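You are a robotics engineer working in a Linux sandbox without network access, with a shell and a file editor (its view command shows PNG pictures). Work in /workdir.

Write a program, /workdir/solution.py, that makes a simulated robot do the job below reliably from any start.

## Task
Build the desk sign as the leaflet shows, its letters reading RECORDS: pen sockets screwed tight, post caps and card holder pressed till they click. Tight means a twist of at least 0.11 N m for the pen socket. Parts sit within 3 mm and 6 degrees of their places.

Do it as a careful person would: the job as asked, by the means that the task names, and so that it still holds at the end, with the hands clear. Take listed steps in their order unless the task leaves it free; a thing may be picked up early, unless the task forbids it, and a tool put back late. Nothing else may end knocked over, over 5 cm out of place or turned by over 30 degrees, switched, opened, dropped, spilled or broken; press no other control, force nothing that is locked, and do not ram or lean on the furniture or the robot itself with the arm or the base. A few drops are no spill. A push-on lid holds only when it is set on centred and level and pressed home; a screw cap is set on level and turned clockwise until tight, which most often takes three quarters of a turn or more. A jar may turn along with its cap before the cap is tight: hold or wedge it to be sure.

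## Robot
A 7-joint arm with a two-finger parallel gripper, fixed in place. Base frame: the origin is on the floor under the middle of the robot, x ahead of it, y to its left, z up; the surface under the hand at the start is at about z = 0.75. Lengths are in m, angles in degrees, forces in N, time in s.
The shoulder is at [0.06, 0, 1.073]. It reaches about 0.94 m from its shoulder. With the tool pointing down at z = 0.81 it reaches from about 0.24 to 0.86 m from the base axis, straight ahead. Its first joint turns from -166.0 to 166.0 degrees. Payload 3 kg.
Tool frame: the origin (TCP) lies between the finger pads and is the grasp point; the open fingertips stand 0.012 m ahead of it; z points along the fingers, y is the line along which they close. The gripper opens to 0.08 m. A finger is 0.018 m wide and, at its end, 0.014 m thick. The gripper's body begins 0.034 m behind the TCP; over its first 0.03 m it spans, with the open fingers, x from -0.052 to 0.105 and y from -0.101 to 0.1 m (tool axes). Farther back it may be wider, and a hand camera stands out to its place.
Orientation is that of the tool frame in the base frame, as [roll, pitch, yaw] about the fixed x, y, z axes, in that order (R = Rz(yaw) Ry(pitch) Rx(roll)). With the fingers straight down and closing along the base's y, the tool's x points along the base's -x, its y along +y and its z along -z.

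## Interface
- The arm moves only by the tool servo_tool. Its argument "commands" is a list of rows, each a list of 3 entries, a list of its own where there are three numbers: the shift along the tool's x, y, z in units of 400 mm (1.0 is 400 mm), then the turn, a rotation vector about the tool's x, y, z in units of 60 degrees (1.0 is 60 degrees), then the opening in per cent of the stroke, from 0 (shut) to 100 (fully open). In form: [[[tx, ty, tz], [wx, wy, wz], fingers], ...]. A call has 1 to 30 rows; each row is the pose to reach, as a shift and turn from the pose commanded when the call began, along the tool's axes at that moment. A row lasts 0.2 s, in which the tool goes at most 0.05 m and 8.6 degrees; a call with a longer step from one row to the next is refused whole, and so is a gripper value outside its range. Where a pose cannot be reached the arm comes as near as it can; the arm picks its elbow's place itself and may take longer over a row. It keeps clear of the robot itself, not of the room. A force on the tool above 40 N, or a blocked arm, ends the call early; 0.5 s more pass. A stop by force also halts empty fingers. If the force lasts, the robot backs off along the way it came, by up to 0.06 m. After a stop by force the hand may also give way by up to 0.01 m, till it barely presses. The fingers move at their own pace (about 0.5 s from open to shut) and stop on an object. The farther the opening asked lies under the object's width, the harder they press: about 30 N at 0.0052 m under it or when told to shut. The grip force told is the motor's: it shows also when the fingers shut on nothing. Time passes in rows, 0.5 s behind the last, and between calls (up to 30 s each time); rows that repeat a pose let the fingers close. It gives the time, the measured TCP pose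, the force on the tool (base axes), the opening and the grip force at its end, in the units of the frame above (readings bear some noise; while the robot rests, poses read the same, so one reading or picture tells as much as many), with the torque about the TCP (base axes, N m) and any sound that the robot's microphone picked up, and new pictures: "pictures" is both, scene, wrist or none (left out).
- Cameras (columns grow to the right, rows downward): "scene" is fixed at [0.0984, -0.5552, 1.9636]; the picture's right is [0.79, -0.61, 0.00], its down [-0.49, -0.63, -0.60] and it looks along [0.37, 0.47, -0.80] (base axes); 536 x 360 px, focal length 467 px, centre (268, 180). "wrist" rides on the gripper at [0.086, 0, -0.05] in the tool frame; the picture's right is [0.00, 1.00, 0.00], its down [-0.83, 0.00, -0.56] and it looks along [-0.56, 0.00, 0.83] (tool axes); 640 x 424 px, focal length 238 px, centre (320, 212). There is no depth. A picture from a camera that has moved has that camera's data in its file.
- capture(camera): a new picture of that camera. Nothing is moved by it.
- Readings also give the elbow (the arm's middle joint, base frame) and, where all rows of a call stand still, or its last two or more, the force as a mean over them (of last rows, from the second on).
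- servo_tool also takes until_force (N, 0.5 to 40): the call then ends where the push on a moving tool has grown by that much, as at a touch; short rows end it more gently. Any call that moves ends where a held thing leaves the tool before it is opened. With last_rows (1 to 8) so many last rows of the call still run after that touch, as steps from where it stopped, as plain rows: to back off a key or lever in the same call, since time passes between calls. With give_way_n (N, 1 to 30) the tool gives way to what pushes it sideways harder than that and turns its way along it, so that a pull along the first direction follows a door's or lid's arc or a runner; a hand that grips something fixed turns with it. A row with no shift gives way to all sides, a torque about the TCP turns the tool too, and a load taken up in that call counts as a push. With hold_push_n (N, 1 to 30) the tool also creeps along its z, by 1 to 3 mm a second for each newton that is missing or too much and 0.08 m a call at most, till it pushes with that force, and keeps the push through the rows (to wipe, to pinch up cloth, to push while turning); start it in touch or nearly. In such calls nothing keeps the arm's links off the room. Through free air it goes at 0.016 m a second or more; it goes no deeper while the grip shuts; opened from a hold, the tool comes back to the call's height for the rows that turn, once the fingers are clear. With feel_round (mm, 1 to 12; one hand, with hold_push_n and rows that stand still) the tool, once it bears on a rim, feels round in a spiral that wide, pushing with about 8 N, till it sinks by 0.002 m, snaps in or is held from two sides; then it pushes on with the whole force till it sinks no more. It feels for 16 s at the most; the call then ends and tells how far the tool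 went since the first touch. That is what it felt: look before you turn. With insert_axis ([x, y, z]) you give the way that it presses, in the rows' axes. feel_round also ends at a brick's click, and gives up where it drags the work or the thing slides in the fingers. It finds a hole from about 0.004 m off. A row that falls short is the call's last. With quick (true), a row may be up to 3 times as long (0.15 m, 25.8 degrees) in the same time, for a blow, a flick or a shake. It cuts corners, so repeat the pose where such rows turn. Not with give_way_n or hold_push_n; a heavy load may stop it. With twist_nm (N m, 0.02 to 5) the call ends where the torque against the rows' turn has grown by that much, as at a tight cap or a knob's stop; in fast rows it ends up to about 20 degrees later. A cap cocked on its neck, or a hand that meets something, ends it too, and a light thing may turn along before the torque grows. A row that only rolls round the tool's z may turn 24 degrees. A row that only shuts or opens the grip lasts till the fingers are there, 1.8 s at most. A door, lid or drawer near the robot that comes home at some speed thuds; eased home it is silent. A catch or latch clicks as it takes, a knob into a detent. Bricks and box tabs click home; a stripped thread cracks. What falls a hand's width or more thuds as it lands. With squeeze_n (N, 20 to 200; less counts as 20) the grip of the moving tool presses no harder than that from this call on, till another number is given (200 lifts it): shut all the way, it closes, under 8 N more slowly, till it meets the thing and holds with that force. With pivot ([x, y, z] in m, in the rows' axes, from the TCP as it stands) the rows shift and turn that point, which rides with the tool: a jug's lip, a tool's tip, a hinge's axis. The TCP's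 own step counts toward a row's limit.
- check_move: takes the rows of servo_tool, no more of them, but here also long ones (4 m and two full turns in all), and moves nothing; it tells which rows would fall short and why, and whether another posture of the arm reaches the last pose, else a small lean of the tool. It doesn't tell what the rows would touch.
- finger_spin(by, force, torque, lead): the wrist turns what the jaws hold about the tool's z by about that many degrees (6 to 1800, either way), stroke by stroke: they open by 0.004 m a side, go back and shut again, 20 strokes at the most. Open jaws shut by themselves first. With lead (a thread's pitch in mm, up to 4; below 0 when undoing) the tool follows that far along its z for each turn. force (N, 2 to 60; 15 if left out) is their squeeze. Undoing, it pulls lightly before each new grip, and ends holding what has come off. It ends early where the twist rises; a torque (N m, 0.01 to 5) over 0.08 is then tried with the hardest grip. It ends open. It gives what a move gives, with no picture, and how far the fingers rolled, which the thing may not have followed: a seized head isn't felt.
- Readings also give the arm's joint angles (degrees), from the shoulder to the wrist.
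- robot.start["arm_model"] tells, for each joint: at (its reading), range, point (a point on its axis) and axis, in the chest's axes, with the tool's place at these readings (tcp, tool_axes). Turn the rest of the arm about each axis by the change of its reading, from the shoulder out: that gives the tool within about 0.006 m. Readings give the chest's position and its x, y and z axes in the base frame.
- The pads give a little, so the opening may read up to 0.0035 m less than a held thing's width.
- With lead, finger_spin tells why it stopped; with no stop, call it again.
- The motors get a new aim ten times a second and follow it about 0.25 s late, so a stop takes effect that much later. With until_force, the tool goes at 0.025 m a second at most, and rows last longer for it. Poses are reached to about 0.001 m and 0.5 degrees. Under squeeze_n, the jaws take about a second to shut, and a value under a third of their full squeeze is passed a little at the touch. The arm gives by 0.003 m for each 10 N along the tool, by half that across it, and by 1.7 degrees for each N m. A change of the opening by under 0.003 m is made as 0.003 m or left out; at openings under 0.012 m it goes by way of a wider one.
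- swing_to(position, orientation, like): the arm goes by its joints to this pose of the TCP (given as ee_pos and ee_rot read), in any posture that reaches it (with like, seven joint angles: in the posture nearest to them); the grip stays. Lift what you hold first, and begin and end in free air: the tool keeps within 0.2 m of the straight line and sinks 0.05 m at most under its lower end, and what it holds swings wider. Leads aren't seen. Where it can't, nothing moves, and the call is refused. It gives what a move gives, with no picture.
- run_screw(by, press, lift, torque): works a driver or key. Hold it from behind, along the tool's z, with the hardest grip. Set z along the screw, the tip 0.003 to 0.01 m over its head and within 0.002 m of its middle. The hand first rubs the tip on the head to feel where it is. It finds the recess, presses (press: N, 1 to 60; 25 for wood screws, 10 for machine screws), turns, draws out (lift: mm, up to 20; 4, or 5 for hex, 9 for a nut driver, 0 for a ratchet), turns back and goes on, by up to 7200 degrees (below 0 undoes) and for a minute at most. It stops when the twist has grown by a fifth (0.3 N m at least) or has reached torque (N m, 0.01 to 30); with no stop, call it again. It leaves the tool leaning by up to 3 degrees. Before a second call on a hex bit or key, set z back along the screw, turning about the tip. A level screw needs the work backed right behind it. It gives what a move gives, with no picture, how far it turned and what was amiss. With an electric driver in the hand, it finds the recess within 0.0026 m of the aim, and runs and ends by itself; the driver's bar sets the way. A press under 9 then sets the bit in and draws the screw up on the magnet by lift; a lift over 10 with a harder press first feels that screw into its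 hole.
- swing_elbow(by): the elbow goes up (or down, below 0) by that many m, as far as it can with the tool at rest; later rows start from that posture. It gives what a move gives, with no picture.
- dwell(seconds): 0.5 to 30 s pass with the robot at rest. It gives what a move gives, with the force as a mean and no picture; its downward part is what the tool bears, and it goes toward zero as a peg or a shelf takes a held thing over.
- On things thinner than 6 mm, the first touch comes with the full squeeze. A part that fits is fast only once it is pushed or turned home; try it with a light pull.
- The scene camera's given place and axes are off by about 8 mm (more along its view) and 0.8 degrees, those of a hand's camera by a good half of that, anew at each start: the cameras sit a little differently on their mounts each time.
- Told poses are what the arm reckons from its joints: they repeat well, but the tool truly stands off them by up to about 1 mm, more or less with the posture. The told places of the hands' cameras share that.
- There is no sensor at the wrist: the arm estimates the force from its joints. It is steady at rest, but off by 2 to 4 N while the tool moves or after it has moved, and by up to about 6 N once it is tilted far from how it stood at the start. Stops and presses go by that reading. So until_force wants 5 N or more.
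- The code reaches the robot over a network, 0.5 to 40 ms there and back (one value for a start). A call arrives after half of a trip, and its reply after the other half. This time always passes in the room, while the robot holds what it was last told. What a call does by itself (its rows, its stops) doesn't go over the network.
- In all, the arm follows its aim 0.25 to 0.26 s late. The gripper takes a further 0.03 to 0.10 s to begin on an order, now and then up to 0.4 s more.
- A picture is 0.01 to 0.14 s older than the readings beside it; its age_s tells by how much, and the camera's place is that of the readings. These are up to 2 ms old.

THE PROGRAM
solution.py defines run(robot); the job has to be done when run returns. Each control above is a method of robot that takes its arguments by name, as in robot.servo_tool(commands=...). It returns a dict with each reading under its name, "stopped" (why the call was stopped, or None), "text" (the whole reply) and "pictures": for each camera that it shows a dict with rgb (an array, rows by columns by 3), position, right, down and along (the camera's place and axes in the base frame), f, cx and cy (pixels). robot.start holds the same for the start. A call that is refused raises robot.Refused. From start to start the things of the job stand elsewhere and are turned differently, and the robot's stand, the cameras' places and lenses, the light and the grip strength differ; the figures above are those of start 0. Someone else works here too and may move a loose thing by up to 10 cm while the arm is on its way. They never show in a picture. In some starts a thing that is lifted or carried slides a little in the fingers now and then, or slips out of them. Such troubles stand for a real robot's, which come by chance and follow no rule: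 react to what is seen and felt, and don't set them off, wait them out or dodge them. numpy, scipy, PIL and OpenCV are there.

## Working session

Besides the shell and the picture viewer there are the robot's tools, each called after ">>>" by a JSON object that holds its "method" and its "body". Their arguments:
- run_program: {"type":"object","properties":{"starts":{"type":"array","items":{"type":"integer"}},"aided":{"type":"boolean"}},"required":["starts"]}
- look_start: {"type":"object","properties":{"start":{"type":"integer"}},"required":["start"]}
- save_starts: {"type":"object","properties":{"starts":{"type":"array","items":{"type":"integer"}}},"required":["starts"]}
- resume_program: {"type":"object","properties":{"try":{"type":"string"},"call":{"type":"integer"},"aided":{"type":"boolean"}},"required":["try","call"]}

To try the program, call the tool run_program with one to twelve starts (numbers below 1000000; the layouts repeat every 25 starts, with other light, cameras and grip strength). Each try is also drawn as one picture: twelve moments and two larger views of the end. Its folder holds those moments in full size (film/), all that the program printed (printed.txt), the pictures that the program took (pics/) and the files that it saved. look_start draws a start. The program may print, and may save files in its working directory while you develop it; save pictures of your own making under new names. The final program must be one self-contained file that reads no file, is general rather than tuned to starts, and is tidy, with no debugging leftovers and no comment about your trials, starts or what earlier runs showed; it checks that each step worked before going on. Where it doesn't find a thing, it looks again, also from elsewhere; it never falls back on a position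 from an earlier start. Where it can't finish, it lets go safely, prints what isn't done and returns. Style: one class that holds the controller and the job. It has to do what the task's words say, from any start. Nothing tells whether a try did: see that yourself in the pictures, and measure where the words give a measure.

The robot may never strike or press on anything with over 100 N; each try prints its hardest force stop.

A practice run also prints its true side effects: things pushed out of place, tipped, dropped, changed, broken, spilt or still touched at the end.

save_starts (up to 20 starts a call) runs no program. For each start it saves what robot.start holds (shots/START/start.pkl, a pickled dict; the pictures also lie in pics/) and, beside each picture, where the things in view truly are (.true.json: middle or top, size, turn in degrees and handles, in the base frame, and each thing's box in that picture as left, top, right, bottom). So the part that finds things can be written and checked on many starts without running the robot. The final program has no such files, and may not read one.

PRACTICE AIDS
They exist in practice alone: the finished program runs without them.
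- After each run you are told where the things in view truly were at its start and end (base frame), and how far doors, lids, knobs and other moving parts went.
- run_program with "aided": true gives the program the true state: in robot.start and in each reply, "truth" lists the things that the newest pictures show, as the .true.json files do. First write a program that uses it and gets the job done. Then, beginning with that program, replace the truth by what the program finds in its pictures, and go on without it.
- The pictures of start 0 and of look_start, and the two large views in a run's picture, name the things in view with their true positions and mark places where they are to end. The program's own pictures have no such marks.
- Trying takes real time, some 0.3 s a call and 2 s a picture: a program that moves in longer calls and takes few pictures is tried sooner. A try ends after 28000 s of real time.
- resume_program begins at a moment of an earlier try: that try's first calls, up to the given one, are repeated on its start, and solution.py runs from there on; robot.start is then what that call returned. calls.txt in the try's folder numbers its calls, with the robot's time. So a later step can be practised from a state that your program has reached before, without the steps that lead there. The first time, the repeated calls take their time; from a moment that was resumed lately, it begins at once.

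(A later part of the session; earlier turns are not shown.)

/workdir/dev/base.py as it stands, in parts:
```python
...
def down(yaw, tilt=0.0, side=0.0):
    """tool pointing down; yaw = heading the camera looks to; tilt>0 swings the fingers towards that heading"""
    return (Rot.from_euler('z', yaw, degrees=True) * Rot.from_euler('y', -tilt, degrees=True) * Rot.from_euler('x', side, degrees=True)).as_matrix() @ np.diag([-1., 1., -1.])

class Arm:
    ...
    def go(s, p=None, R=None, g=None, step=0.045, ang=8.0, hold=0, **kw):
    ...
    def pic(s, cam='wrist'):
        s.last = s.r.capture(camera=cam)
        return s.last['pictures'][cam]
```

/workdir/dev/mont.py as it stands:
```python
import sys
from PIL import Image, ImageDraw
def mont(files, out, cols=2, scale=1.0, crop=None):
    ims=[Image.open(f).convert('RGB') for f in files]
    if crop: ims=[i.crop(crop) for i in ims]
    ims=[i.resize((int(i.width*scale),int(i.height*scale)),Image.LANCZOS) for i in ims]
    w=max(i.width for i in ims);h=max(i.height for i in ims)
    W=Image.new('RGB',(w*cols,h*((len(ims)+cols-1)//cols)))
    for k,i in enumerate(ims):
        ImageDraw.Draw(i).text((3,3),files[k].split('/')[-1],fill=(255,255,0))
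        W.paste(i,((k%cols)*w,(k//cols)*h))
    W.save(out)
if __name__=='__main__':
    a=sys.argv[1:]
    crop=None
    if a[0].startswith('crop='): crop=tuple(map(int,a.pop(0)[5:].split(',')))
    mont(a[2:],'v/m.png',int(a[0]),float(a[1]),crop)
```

View /workdir/v/a.png

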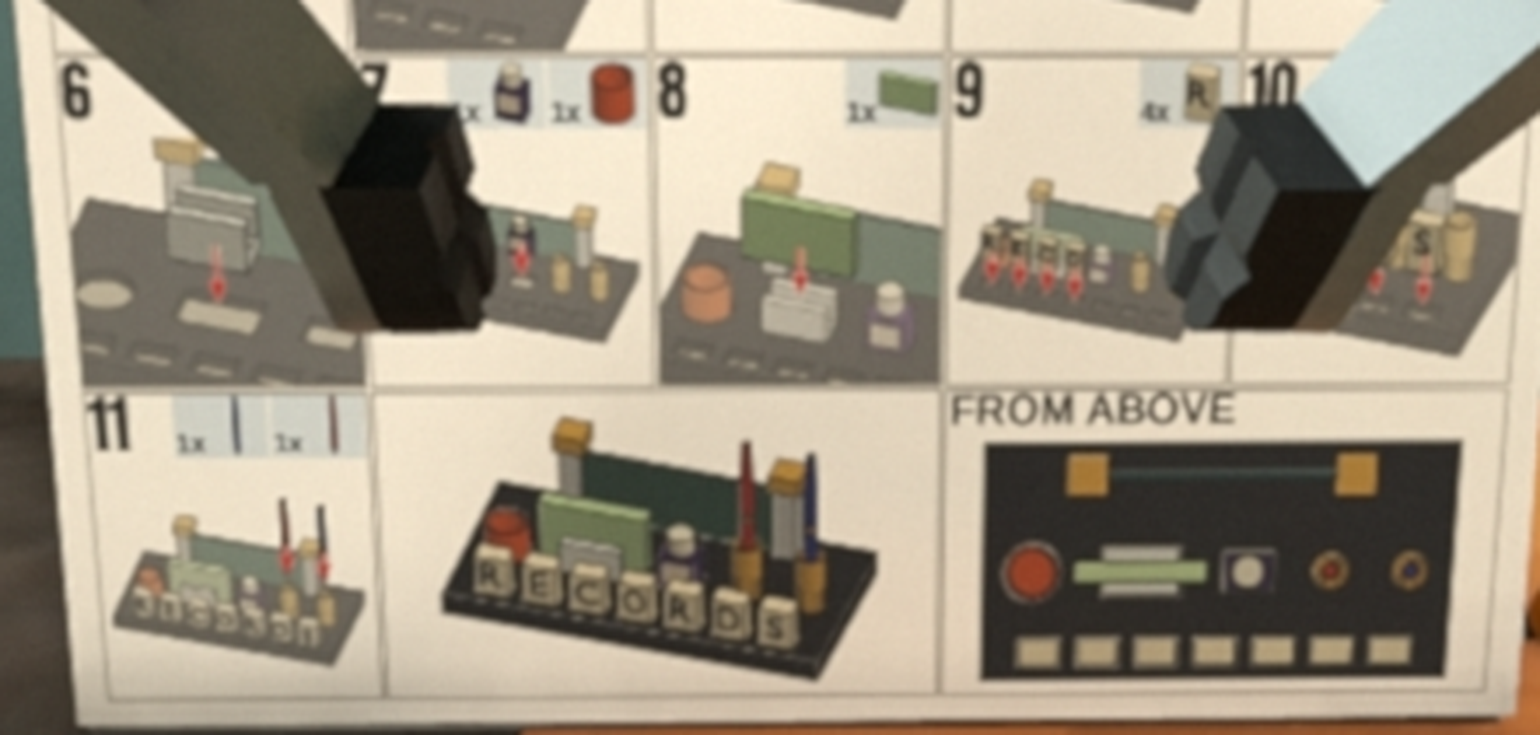

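View /workdir/v/m.png

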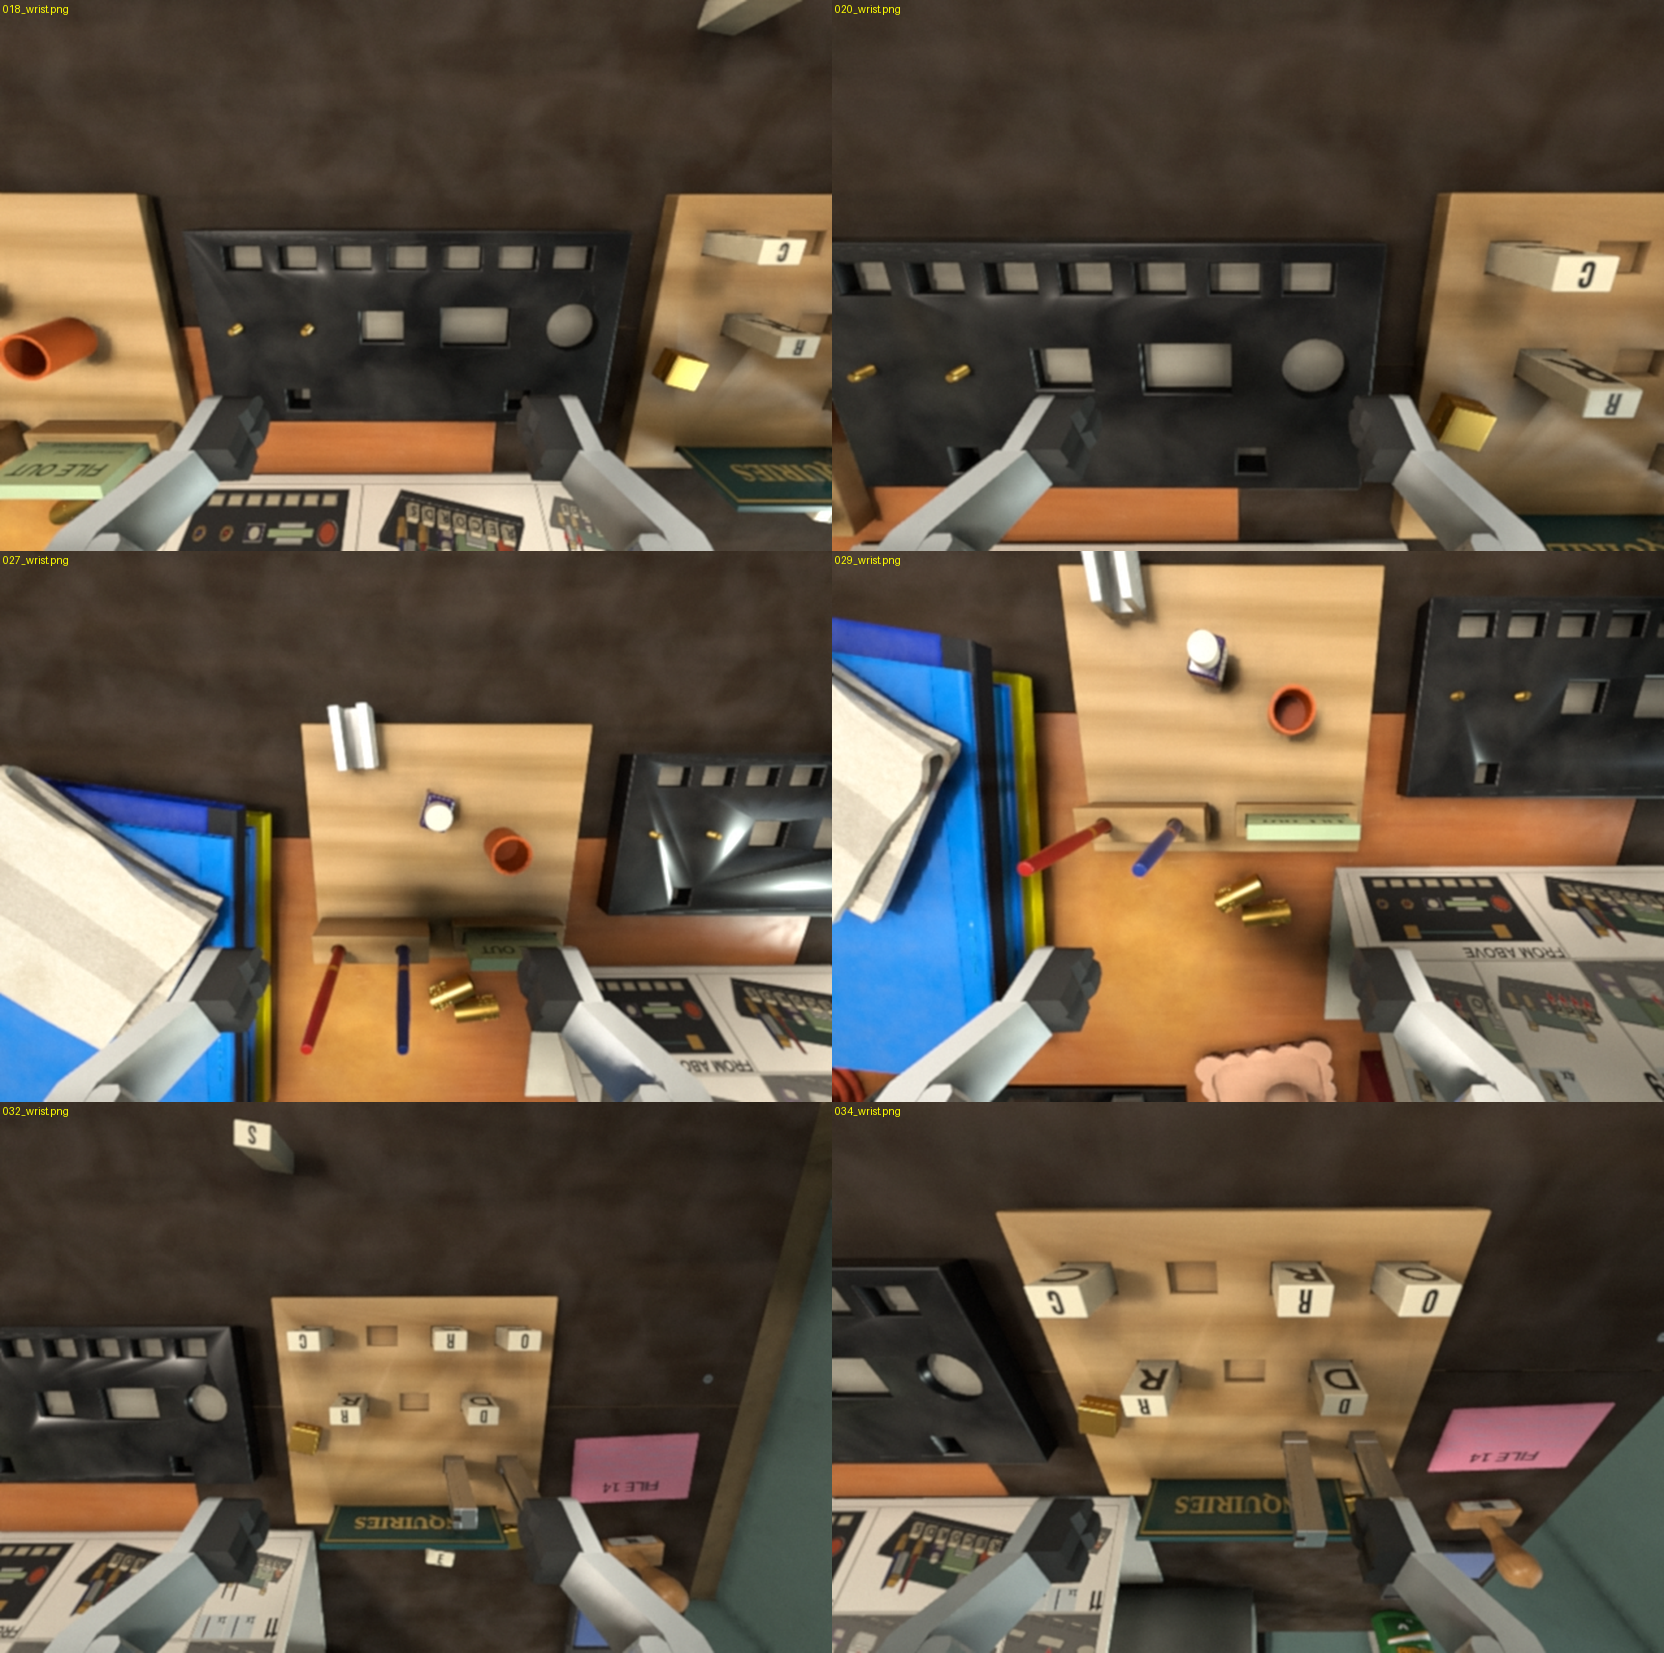

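View /workdir/runs/003_start0/film.png

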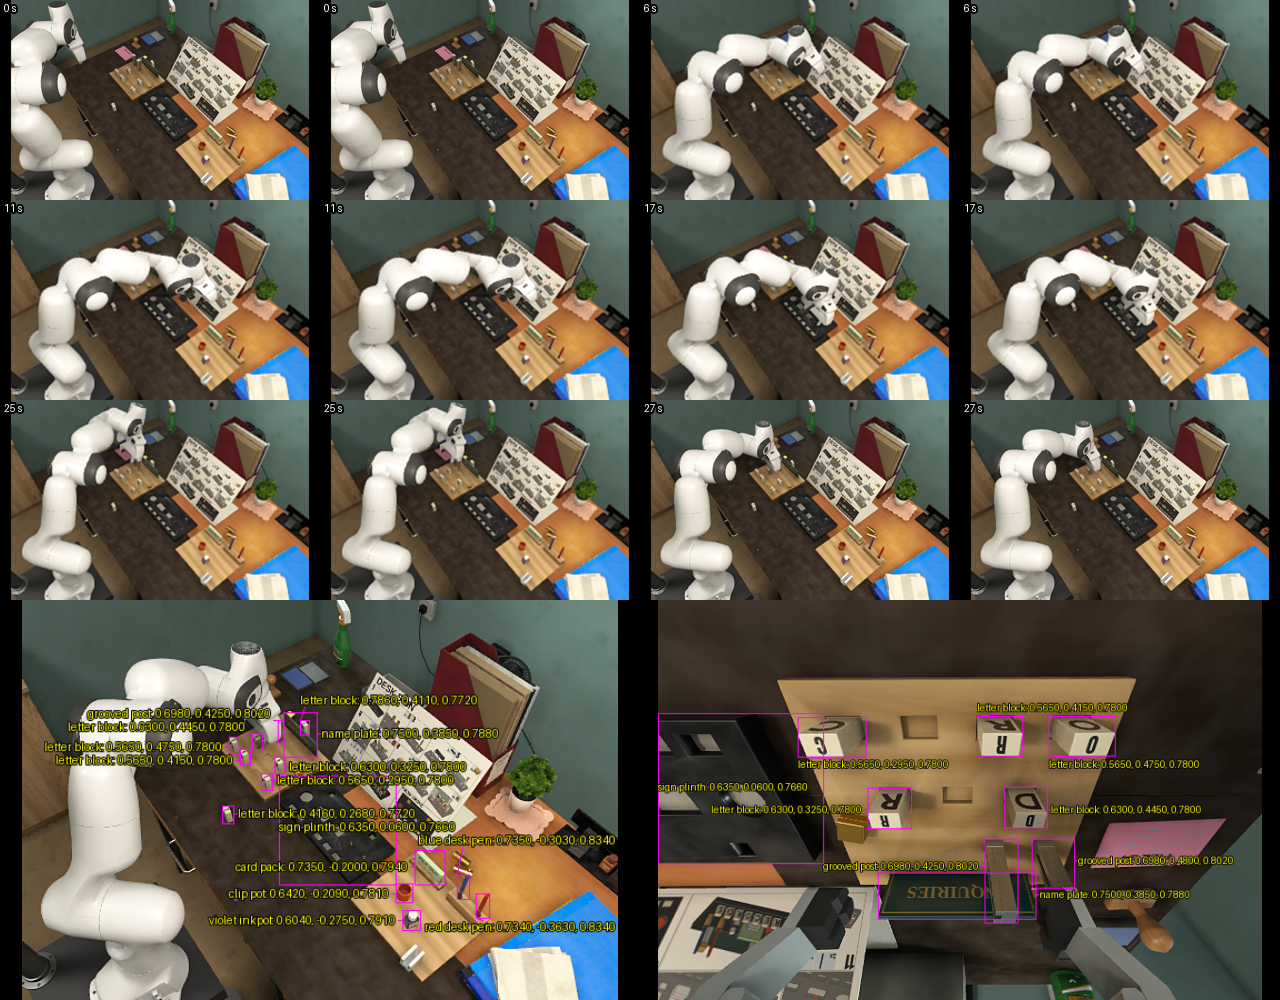

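```bash
cd /workdir; pip list 2>/dev/null; which gcc g++ cc clang; python3 -c "
import cv2; print(cv2.__version__, cv2.getNumThreads())"; lscpu | grep -E "Model name|Flags" | cut -c1-300; df -h . | tail -1
```

```text
4.12.0 2
/dev/vda        252G  1.4G   80G   2% /which: no gcc in (/usr/local/sbin:/usr/local/bin:/usr/sbin:/usr/bin:/sbin:/bin)
which: no g++ in (/usr/local/sbin:/usr/local/bin:/usr/sbin:/usr/bin:/sbin:/bin)
which: no cc in (/usr/local/sbin:/usr/local/bin:/usr/sbin:/usr/bin:/sbin:/bin)
which: no clang in (/usr/local/sbin:/usr/local/bin:/usr/sbin:/usr/bin:/sbin:/bin)
bash: lscpu: command not found
```

```bash
cd /workdir; cat >> dev/base.py <<'EOF'

CAM_P = np.array([0.086, 0, -0.05])
def aim(target, dist, yaw, pitch, up=0.0):
    """pose so that the camera sees target from dist, ray pitched (90 = from straight above); up = deg the target sits above the picture's middle"""
    tilt = 55.8 - (pitch - up)
    R = down(yaw, tilt)
    ray = np.array([np.cos(np.radians(pitch)) * np.cos(np.radians(yaw)), np.cos(np.radians(pitch)) * np.sin(np.radians(yaw)), -np.sin(np.radians(pitch))])
    return np.array(target) - dist * ray - R @ CAM_P, R
EOF
cat dev/base.py > solution.py; cat >> solution.py <<'EOF'

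def run(robot):
    a = Arm(robot)
    n = [0]
    def look(p, R, via=None):
        if via:
            a.go([a.p[0], a.p[1], via]); a.go([p[0], p[1], via], R)
        r = a.go(p, R)
        q = a.pic()
    a.go([0.45, 0.06, 1.0])
    # plinth
    for y in (-0.04, 0.06, 0.16):
        for x, yaw, t in ((0.66, 0, 0), (0.70, 0, 10), (0.62, 0, -15), (0.63, 60, 0), (0.63, -60, 0)):
            look([x, y, 0.83 if abs(yaw) < 1 and y==0.06 else 0.86], down(yaw, t), via=0.88)
    # holder
    for yaw, pitch in ((0, 85), (0, 55), (0, 35), (-60, 50), (60, 45), (-100, 60)):
        p, R = aim([0.545, -0.345, 0.78], 0.10, yaw, pitch, 20); p[2] = max(p[2], 0.85)
        look(p, R, via=0.95)
    # inkpot and pot
    for yaw, pitch in ((0, 50), (70, 50), (-60, 50)):
        p, R = aim([0.615, -0.25, 0.79], 0.12, yaw, pitch, 15); p[2] = max(p[2], 0.86)
        look(p, R, via=0.95)
    # pens, pack, sockets
    look([0.66, -0.33, 0.88], down(0, 25), via=0.97)
    look([0.68, -0.2, 0.87], down(0, 15), via=0.97)
    look([0.82, -0.25, 0.94], down(0, 0), via=0.97)
    look([0.80, -0.25, 0.94], down(-70, 0), via=0.97)
    look([0.80, -0.25, 0.94], down(70, 0), via=0.97)
    # posts, caps, plate
    look([0.72, 0.44, 0.89], down(0, 0), via=0.97)
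    look([0.70, 0.45, 0.89], down(70, 0), via=0.97)
    look([0.70, 0.45, 0.89], down(-70, 0), via=0.97)
    look([0.70, 0.30, 0.85], down(0, 10), via=0.97)
    look([0.68, 0.32, 0.85], down(70, 10), via=0.97)
    look([0.79, 0.42, 0.90], down(80, 0), via=0.97)
    # loose letter
    for yaw in (-10, 60, -80, 150):
        p, R = aim([0.416, 0.268, 0.775], 0.11, yaw, 55, 15); p[2] = max(p[2], 0.82)
        look(p, R, via=0.9)
    # outline of the hand
    a.go([0.42, -0.05, 0.9], down(0, 0), g=0)
    a.pic()
    for g in (20, 40, 70):
        a.go(g=g, hold=3); a.pic()
    for yaw, t, sd in [(90, t, 0) for t in (0, 15, 25, 35, 45, -20, -35, -45, -55, -65, -75, -85)] + [(90, 0, s) for s in (15, 25, 35, -25)]:
        a.go([0.42, -0.05, 0.9]); a.go([0.42, -0.05, 0.9], down(yaw, t, sd), g=25)
        a.go([0.42, -0.05, 0.84 if abs(t) > 36 or abs(sd) > 20 else 0.81])
        a.go([0.42, -0.05, 0.74], until_force=6, step=0.005)
        print('TOUCH', t, sd, a.last['ee_pos'], a.last['ee_rot'], a.last['ft_force'], a.last['torque'], a.last['joint angles'])
        if t in (0, -45, -75): a.pic('scene')
    a.go([0.42, -0.05, 0.9])
EOF
```

```text
(no output)
```

>>> {"method": "run_program", "body": {"starts": [0]}}

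```text
start 0: the program ran to its end; ended at 293 s after 237 calls; force stops 1, the hardest at 40 N; side effects: none; picture: runs/004_start0/film.png
truly, at the start (base frame, m): sign plinth middle [0.635, 0.06, 0.766], turned -90.0 degrees; letter block middle [0.565, 0.415, 0.78], turned -90.0 degrees; letter block middle [0.786, 0.411, 0.772], turned 80.0 degrees; letter block middle [0.565, 0.295, 0.78], turned -90.0 degrees; letter block middle [0.565, 0.475, 0.78], turned -90.0 degrees; letter block middle [0.63, 0.325, 0.78], turned -90.0 degrees; letter block middle [0.63, 0.445, 0.78], turned -90.0 degrees; letter block middle [0.416, 0.268, 0.772], turned -98.0 degrees; grooved post middle [0.698, 0.48, 0.802], turned -90.0 degrees; grooved post middle [0.698, 0.425, 0.802], turned -90.0 degrees; name plate middle [0.75, 0.385, 0.788], turned -90.0 degrees; red desk pen middle [0.734, -0.363, 0.834], turned -90.0 degrees; blue desk pen middle [0.735, -0.303, 0.834], turned -90.0 degrees; clip pot middle [0.642, -0.209, 0.781], turned -18.0 degrees; card pack middle [0.735, -0.2, 0.794], turned -90.0 degrees; violet inkpot middle [0.604, -0.275, 0.791], turned -15.0 degrees
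truly, at the end (base frame, m): sign plinth middle [0.635, 0.06, 0.766], turned -90.0 degrees; letter block middle [0.565, 0.415, 0.78], turned -90.0 degrees; letter block middle [0.786, 0.411, 0.772], turned 80.0 degrees; letter block middle [0.565, 0.295, 0.78], turned -90.0 degrees; letter block middle [0.565, 0.475, 0.78], turned -90.0 degrees; letter block middle [0.63, 0.325, 0.78], turned -90.0 degrees; letter block middle [0.63, 0.445, 0.78], turned -90.0 degrees; letter block middle [0.416, 0.268, 0.772], turned -99.0 degrees; grooved post middle [0.698, 0.48, 0.802], turned -90.0 degrees; grooved post middle [0.698, 0.425, 0.802], turned -90.0 degrees; name plate middle [0.75, 0.385, 0.788], turned -90.0 degrees; red desk pen middle [0.734, -0.363, 0.834], turned -90.0 degrees; blue desk pen middle [0.735, -0.303, 0.834], turned -90.0 degrees; clip pot middle [0.642, -0.209, 0.781], turned -18.0 degrees; card pack middle [0.735, -0.2, 0.794], turned -90.0 degrees; violet inkpot middle [0.604, -0.275, 0.791], turned -15.0 degrees
 pose now lies on the row's line, as far along as the tool got
TOUCH -45 0 [0.4197, -0.0502, 0.7651] [-179.8, -44.9, -90.0] [-1.1, 2.3, 3.8] [0.04, 0.04, 0.3] [98.6, 75.7, -56.5, 150.0, 62.4, 33.2, -106.5]
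stopped stopped in row 16: the force on the tool changed by as much as was asked; the commanded pose now lies on the row's line, as far along as the tool got
TOUCH -55 0 [0.4202, -0.0503, 0.7667] [180.0, -55.0, -89.9] [-0.4, 2.0, 1.4] [-0.06, 0.14, 0.29] [103.2, 82.7, -55.6, 148.1, 53.6, 37.6, -95.9]
stopped stopped in row 14: the arm was blocked (forearm on something outside); the commanded pose is now the measured one
TOUCH -65 0 [0.4191, -0.0498, 0.7787] [-179.5, -65.0, -90.8] [1.9, 1.5, 0.2] [-0.07, 0.23, 0.1] [104.8, 83.9, -55.8, 147.2, 38.5, 40.2, -82.9]
stopped stopped in row 11: the arm was blocked (forearm on something outside); the commanded pose is now the measured one
TOUCH -75 0 [0.4201, -0.0496, 0.7979] [179.5, -74.9, -89.7] [0.3, 2.3, 1.1] [-0.05, 0.2, 0.33] [106.0, 85.0, -56.6, 145.9, 25.0, 44.7, -73.4]
stopped stopped in row 7: the arm was blocked (forearm on something outside); the commanded pose is now the measured one
TOUCH -85 0 [0.421, -0.0489, 0.8175] [-176.0, -85.1, -94.2] [1.4, 1.9, 1.3] [0.06, 0.2, 0.11] [106.1, 85.4, -56.9, 144.0, 12.0, 50.0, -64.0]
stopped stopped in row 11: the force on the tool changed by as much as was asked; the commanded pose now lies on the row's line, as far along as the tool got
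TOUCH 0 15 [0.4201, -0.0505, 0.768] [165.1, -0.1, -90.0] [0.5, 0.2, 0.2] [0.13, 0.24, 0.09] [50.3, 29.1, -48.3, 148.4, 41.4, 34.5, -126.1]
stopped stopped in row 16: the force on the tool changed by as much as was asked; the commanded pose now lies on the row's line, as far along as the tool got
TOUCH 0 25 [0.4209, -0.0502, 0.7713] [155.1, 0.0, -90.1] [-1.5, 0.1, 2.6] [0.11, 0.09, 0.15] [49.2, 32.8, -49.4, 142.2, 33.3, 47.4, -120.4]
stopped stopped in row 15: the force on the tool changed by as much as was asked; the commanded pose now lies on the row's line, as far along as the tool got
TOUCH 0 35 [0.4191, -0.0497, 0.7753] [145.2, -0.1, -90.2] [0.1, 0.7, -0.8] [0.04, 0.25, 0.24] [119.3, -38.1, -129.8, 134.8, -36.7, 64.2, -68.1]
stopped stopped in row 16: the force on the tool changed by as much as was asked; the commanded pose now lies on the row's line, as far along as the tool got
TOUCH 0 -25 [0.4196, -0.0498, 0.7715] [-155.2, 0.0, -89.6] [-1.7, -0.2, 3.0] [-0.05, 0.08, 0.12] [86.9, -45.1, -121.6, 154.3, -136.4, 27.1, -3.5]
```

```bash
cd /workdir; cut -c1-190 runs/004_start0/printed.txt | head -32; P=runs/004_start0/pics; ls $P/*.png | xargs -n1 basename | tr '\n' ' '; F=($(ls $P/*wrist.png)); python3 dev/mont.py 3 1.0 ${F[@]:16:12}
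```

```text
stopped stopped in row 2: the force on the tool changed by as much as was asked; the commanded pose now lies on the row's line, as far along as the tool got
TOUCH 0 0 [0.3633, 0.2334, 0.7746] [-168.7, -1.3, 136.6] [-0.4, 0.5, -0.5] [0.15, 0.08, 0.06] [125.6, 76.3, -74.4, 142.8, 84.3, 76.4, 30.1]
stopped stopped in row 12: the force on the tool changed by as much as was asked; the commanded pose now lies on the row's line, as far along as the tool got
TOUCH 15 0 [0.4198, -0.0501, 0.7641] [179.5, 14.5, -90.3] [-1.4, 1.0, -0.4] [0.11, -0.13, 0.04] [67.9, 49.7, -66.9, 149.6, 89.4, 58.8, -163.8]
stopped stopped in row 12: the force on the tool changed by as much as was asked; the commanded pose now lies on the row's line, as far along as the tool got
TOUCH 25 0 [0.4198, -0.0494, 0.7647] [-180.0, 25.2, -90.0] [0.7, 1.3, -1.4] [0.11, 0.16, 0.12] [56.3, 43.0, -63.3, 147.9, 85.7, 63.1, -168.9]
stopped stopped in row 11: the force on the tool passed its limit at 40 N (the readings are from after the stop); the commanded pose is now the measured one
TOUCH 35 0 [0.4198, -0.0504, 0.7651] [-179.9, 34.9, -90.1] [0.1, -1.3, -0.9] [0.3, 0.0, 0.14] [44.0, 39.3, -57.7, 145.4, 81.5, 68.4, -172.1]
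stopped stopped in row 13: the force on the tool changed by as much as was asked; the commanded pose now lies on the row's line, as far along as the tool got
TOUCH 45 0 [0.4198, -0.0495, 0.7825] [-180.0, 44.9, -89.9] [-0.7, -0.4, -3.9] [0.47, 0.05, 0.03] [34.8, 36.2, -54.8, 143.2, 75.8, 76.1, -172.9]
stopped stopped in row 12: the force on the tool changed by as much as was asked; the commanded pose now lies on the row's line, as far along as the tool got
TOUCH -20 0 [0.4203, -0.0501, 0.7646] [179.9, -19.5, -90.2] [-1.0, 2.4, 2.7] [-0.05, 0.14, 0.15] [85.4, 58.7, -60.1, 151.3, 81.9, 32.8, -137.2]
stopped stopped in row 12: the force on the tool changed by as much as was asked; the commanded pose now lies on the row's line, as far along as the tool got
TOUCH -35 0 [0.4199, -0.0502, 0.7651] [179.8, -35.3, -89.7] [0.0, 1.3, 2.2] [0.06, 0.1, 0.07] [93.4, 68.4, -57.6, 151.0, 70.0, 30.8, -118.2]
stopped stopped in row 17: the force on the tool changed by as much as was asked; the commanded pose now lies on the row's line, as far along as the tool got
TOUCH -45 0 [0.4197, -0.0502, 0.7651] [-179.8, -44.9, -90.0] [-1.1, 2.3, 3.8] [0.04, 0.04, 0.3] [98.6, 75.7, -56.5, 150.0, 62.4, 33.2, -106.5]
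stopped stopped in row 16: the force on the tool changed by as much as was asked; the commanded pose now lies on the row's line, as far along as the tool got
TOUCH -55 0 [0.4202, -0.0503, 0.7667] [180.0, -55.0, -89.9] [-0.4, 2.0, 1.4] [-0.06, 0.14, 0.29] [103.2, 82.7, -55.6, 148.1, 53.6, 37.6, -95.9]
stopped stopped in row 14: the arm was blocked (forearm on something outside); the commanded pose is now the measured one
TOUCH -65 0 [0.4191, -0.0498, 0.7787] [-179.5, -65.0, -90.8] [1.9, 1.5, 0.2] [-0.07, 0.23, 0.1] [104.8, 83.9, -55.8, 147.2, 38.5, 40.2, -82.9]
stopped stopped in row 11: the arm was blocked (forearm on something outside); the commanded pose is now the measured one
TOUCH -75 0 [0.4201, -0.0496, 0.7979] [179.5, -74.9, -89.7] [0.3, 2.3, 1.1] [-0.05, 0.2, 0.33] [106.0, 85.0, -56.6, 145.9, 25.0, 44.7, -73.4]
stopped stopped in row 7: the arm was blocked (forearm on something outside); the commanded pose is now the measured one
TOUCH -85 0 [0.421, -0.0489, 0.8175] [-176.0, -85.1, -94.2] [1.4, 1.9, 1.3] [0.06, 0.2, 0.11] [106.1, 85.4, -56.9, 144.0, 12.0, 50.0, -64.0]
stopped stopped in row 11: the force on the tool changed by as much as was asked; the commanded pose now lies on the row's line, as far along as the tool got
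TOUCH 0 15 [0.4201, -0.0505, 0.768] [165.1, -0.1, -90.0] [0.5, 0.2, 0.2] [0.13, 0.24, 0.09] [50.3, 29.1, -48.3, 148.4, 41.4, 34.5, -126.1]
stopped stopped in row 16: the force on the tool changed by as much as was asked; the commanded pose now lies on the row's line, as far along as the tool got
TOUCH 0 25 [0.4209, -0.0502, 0.7713] [155.1, 0.0, -90.1] [-1.5, 0.1, 2.6] [0.11, 0.09, 0.15] [49.2, 32.8, -49.4, 142.2, 33.3, 47.4, -120.4]
stopped stopped in row 15: the force on the tool changed by as much as was asked; the commanded pose now lies on the row's line, as far along as the tool got
TOUCH 0 35 [0.4191, -0.0497, 0.7753] [145.2, -0.1, -90.2] [0.1, 0.7, -0.8] [0.04, 0.25, 0.24] [119.3, -38.1, -129.8, 134.8, -36.7, 64.2, -68.1]
stopped stopped in row 16: the force on the tool changed by as much as was asked; the commanded pose now lies on the row's line, as far along as the tool got
TOUCH 0 -25 [0.4196, -0.0498, 0.7715] [-155.2, 0.0, -89.6] [-1.7, -0.2, 3.0] [-0.05, 0.08, 0.12] [86.9, -45.1, -121.6, 154.3, -136.4, 27.1, -3.5]
000_scene.png 000_wrist.png 006_wrist.png 010_wrist.png 015_wrist.png 019_wrist.png 024_wrist.png 029_wrist.png 033_wrist.png 038_wrist.png 043_wrist.png 048_wrist.png 052_wrist.png 057_wrist.png 061_wrist.png 066_wrist.png 071_wrist.png 076_wrist.png 080_wrist.png 085_wrist.png 090_wrist.png 095_wrist.png 100_wrist.png 105_wrist.png 110_wrist.png 115_wrist.png 119_wrist.png 124_wrist.png 129_wrist.png 133_wrist.png 138_wrist.png 142_wrist.png 147_wrist.png 152_wrist.png 156_wrist.png 161_wrist.png 165_wrist.png 170_wrist.png 174_wrist.png 179_wrist.png 183_wrist.png 185_wrist.png 187_wrist.png 190_wrist.png 192_wrist.png 197_scene.png 230_scene.png 244_scene.png 253_scene.png 258_scene.png 263_scene.png 268_scene.png 
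```

View /workdir/v/m.png

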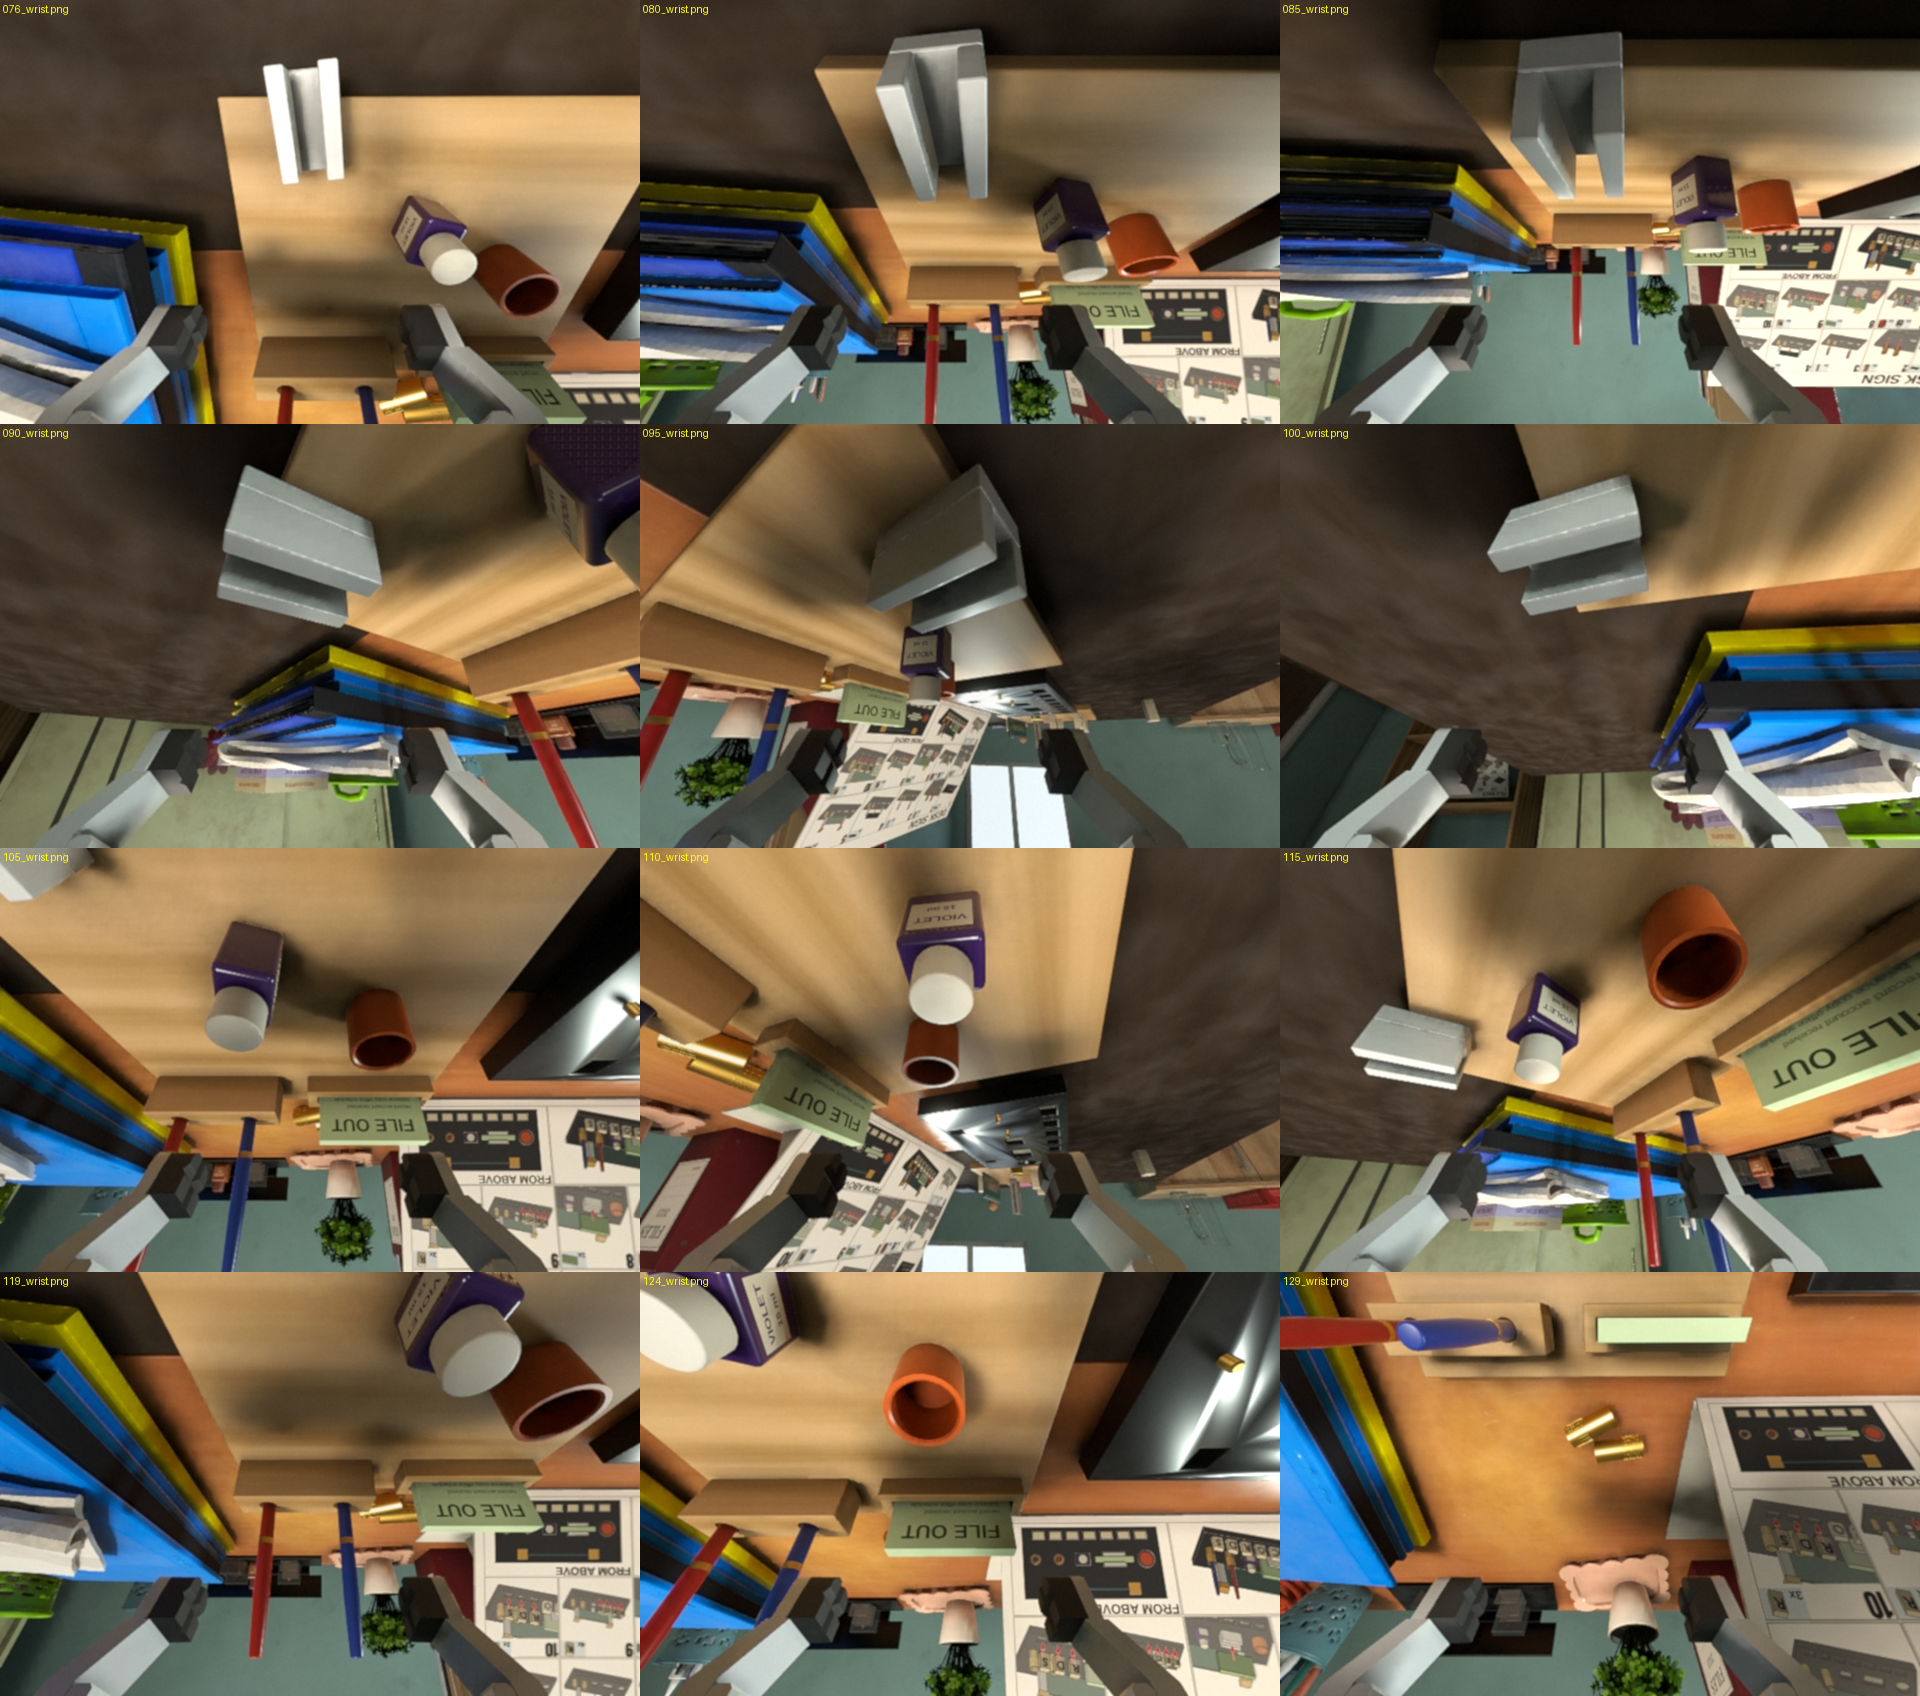

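```bash
cd /workdir; P=runs/004_start0/pics; F=($(ls $P/*wrist.png)); python3 dev/mont.py 3 1.0 ${F[@]:30:6} ${F[@]:36:3} ${F[@]:40:3}
```

```text
(no output)
```

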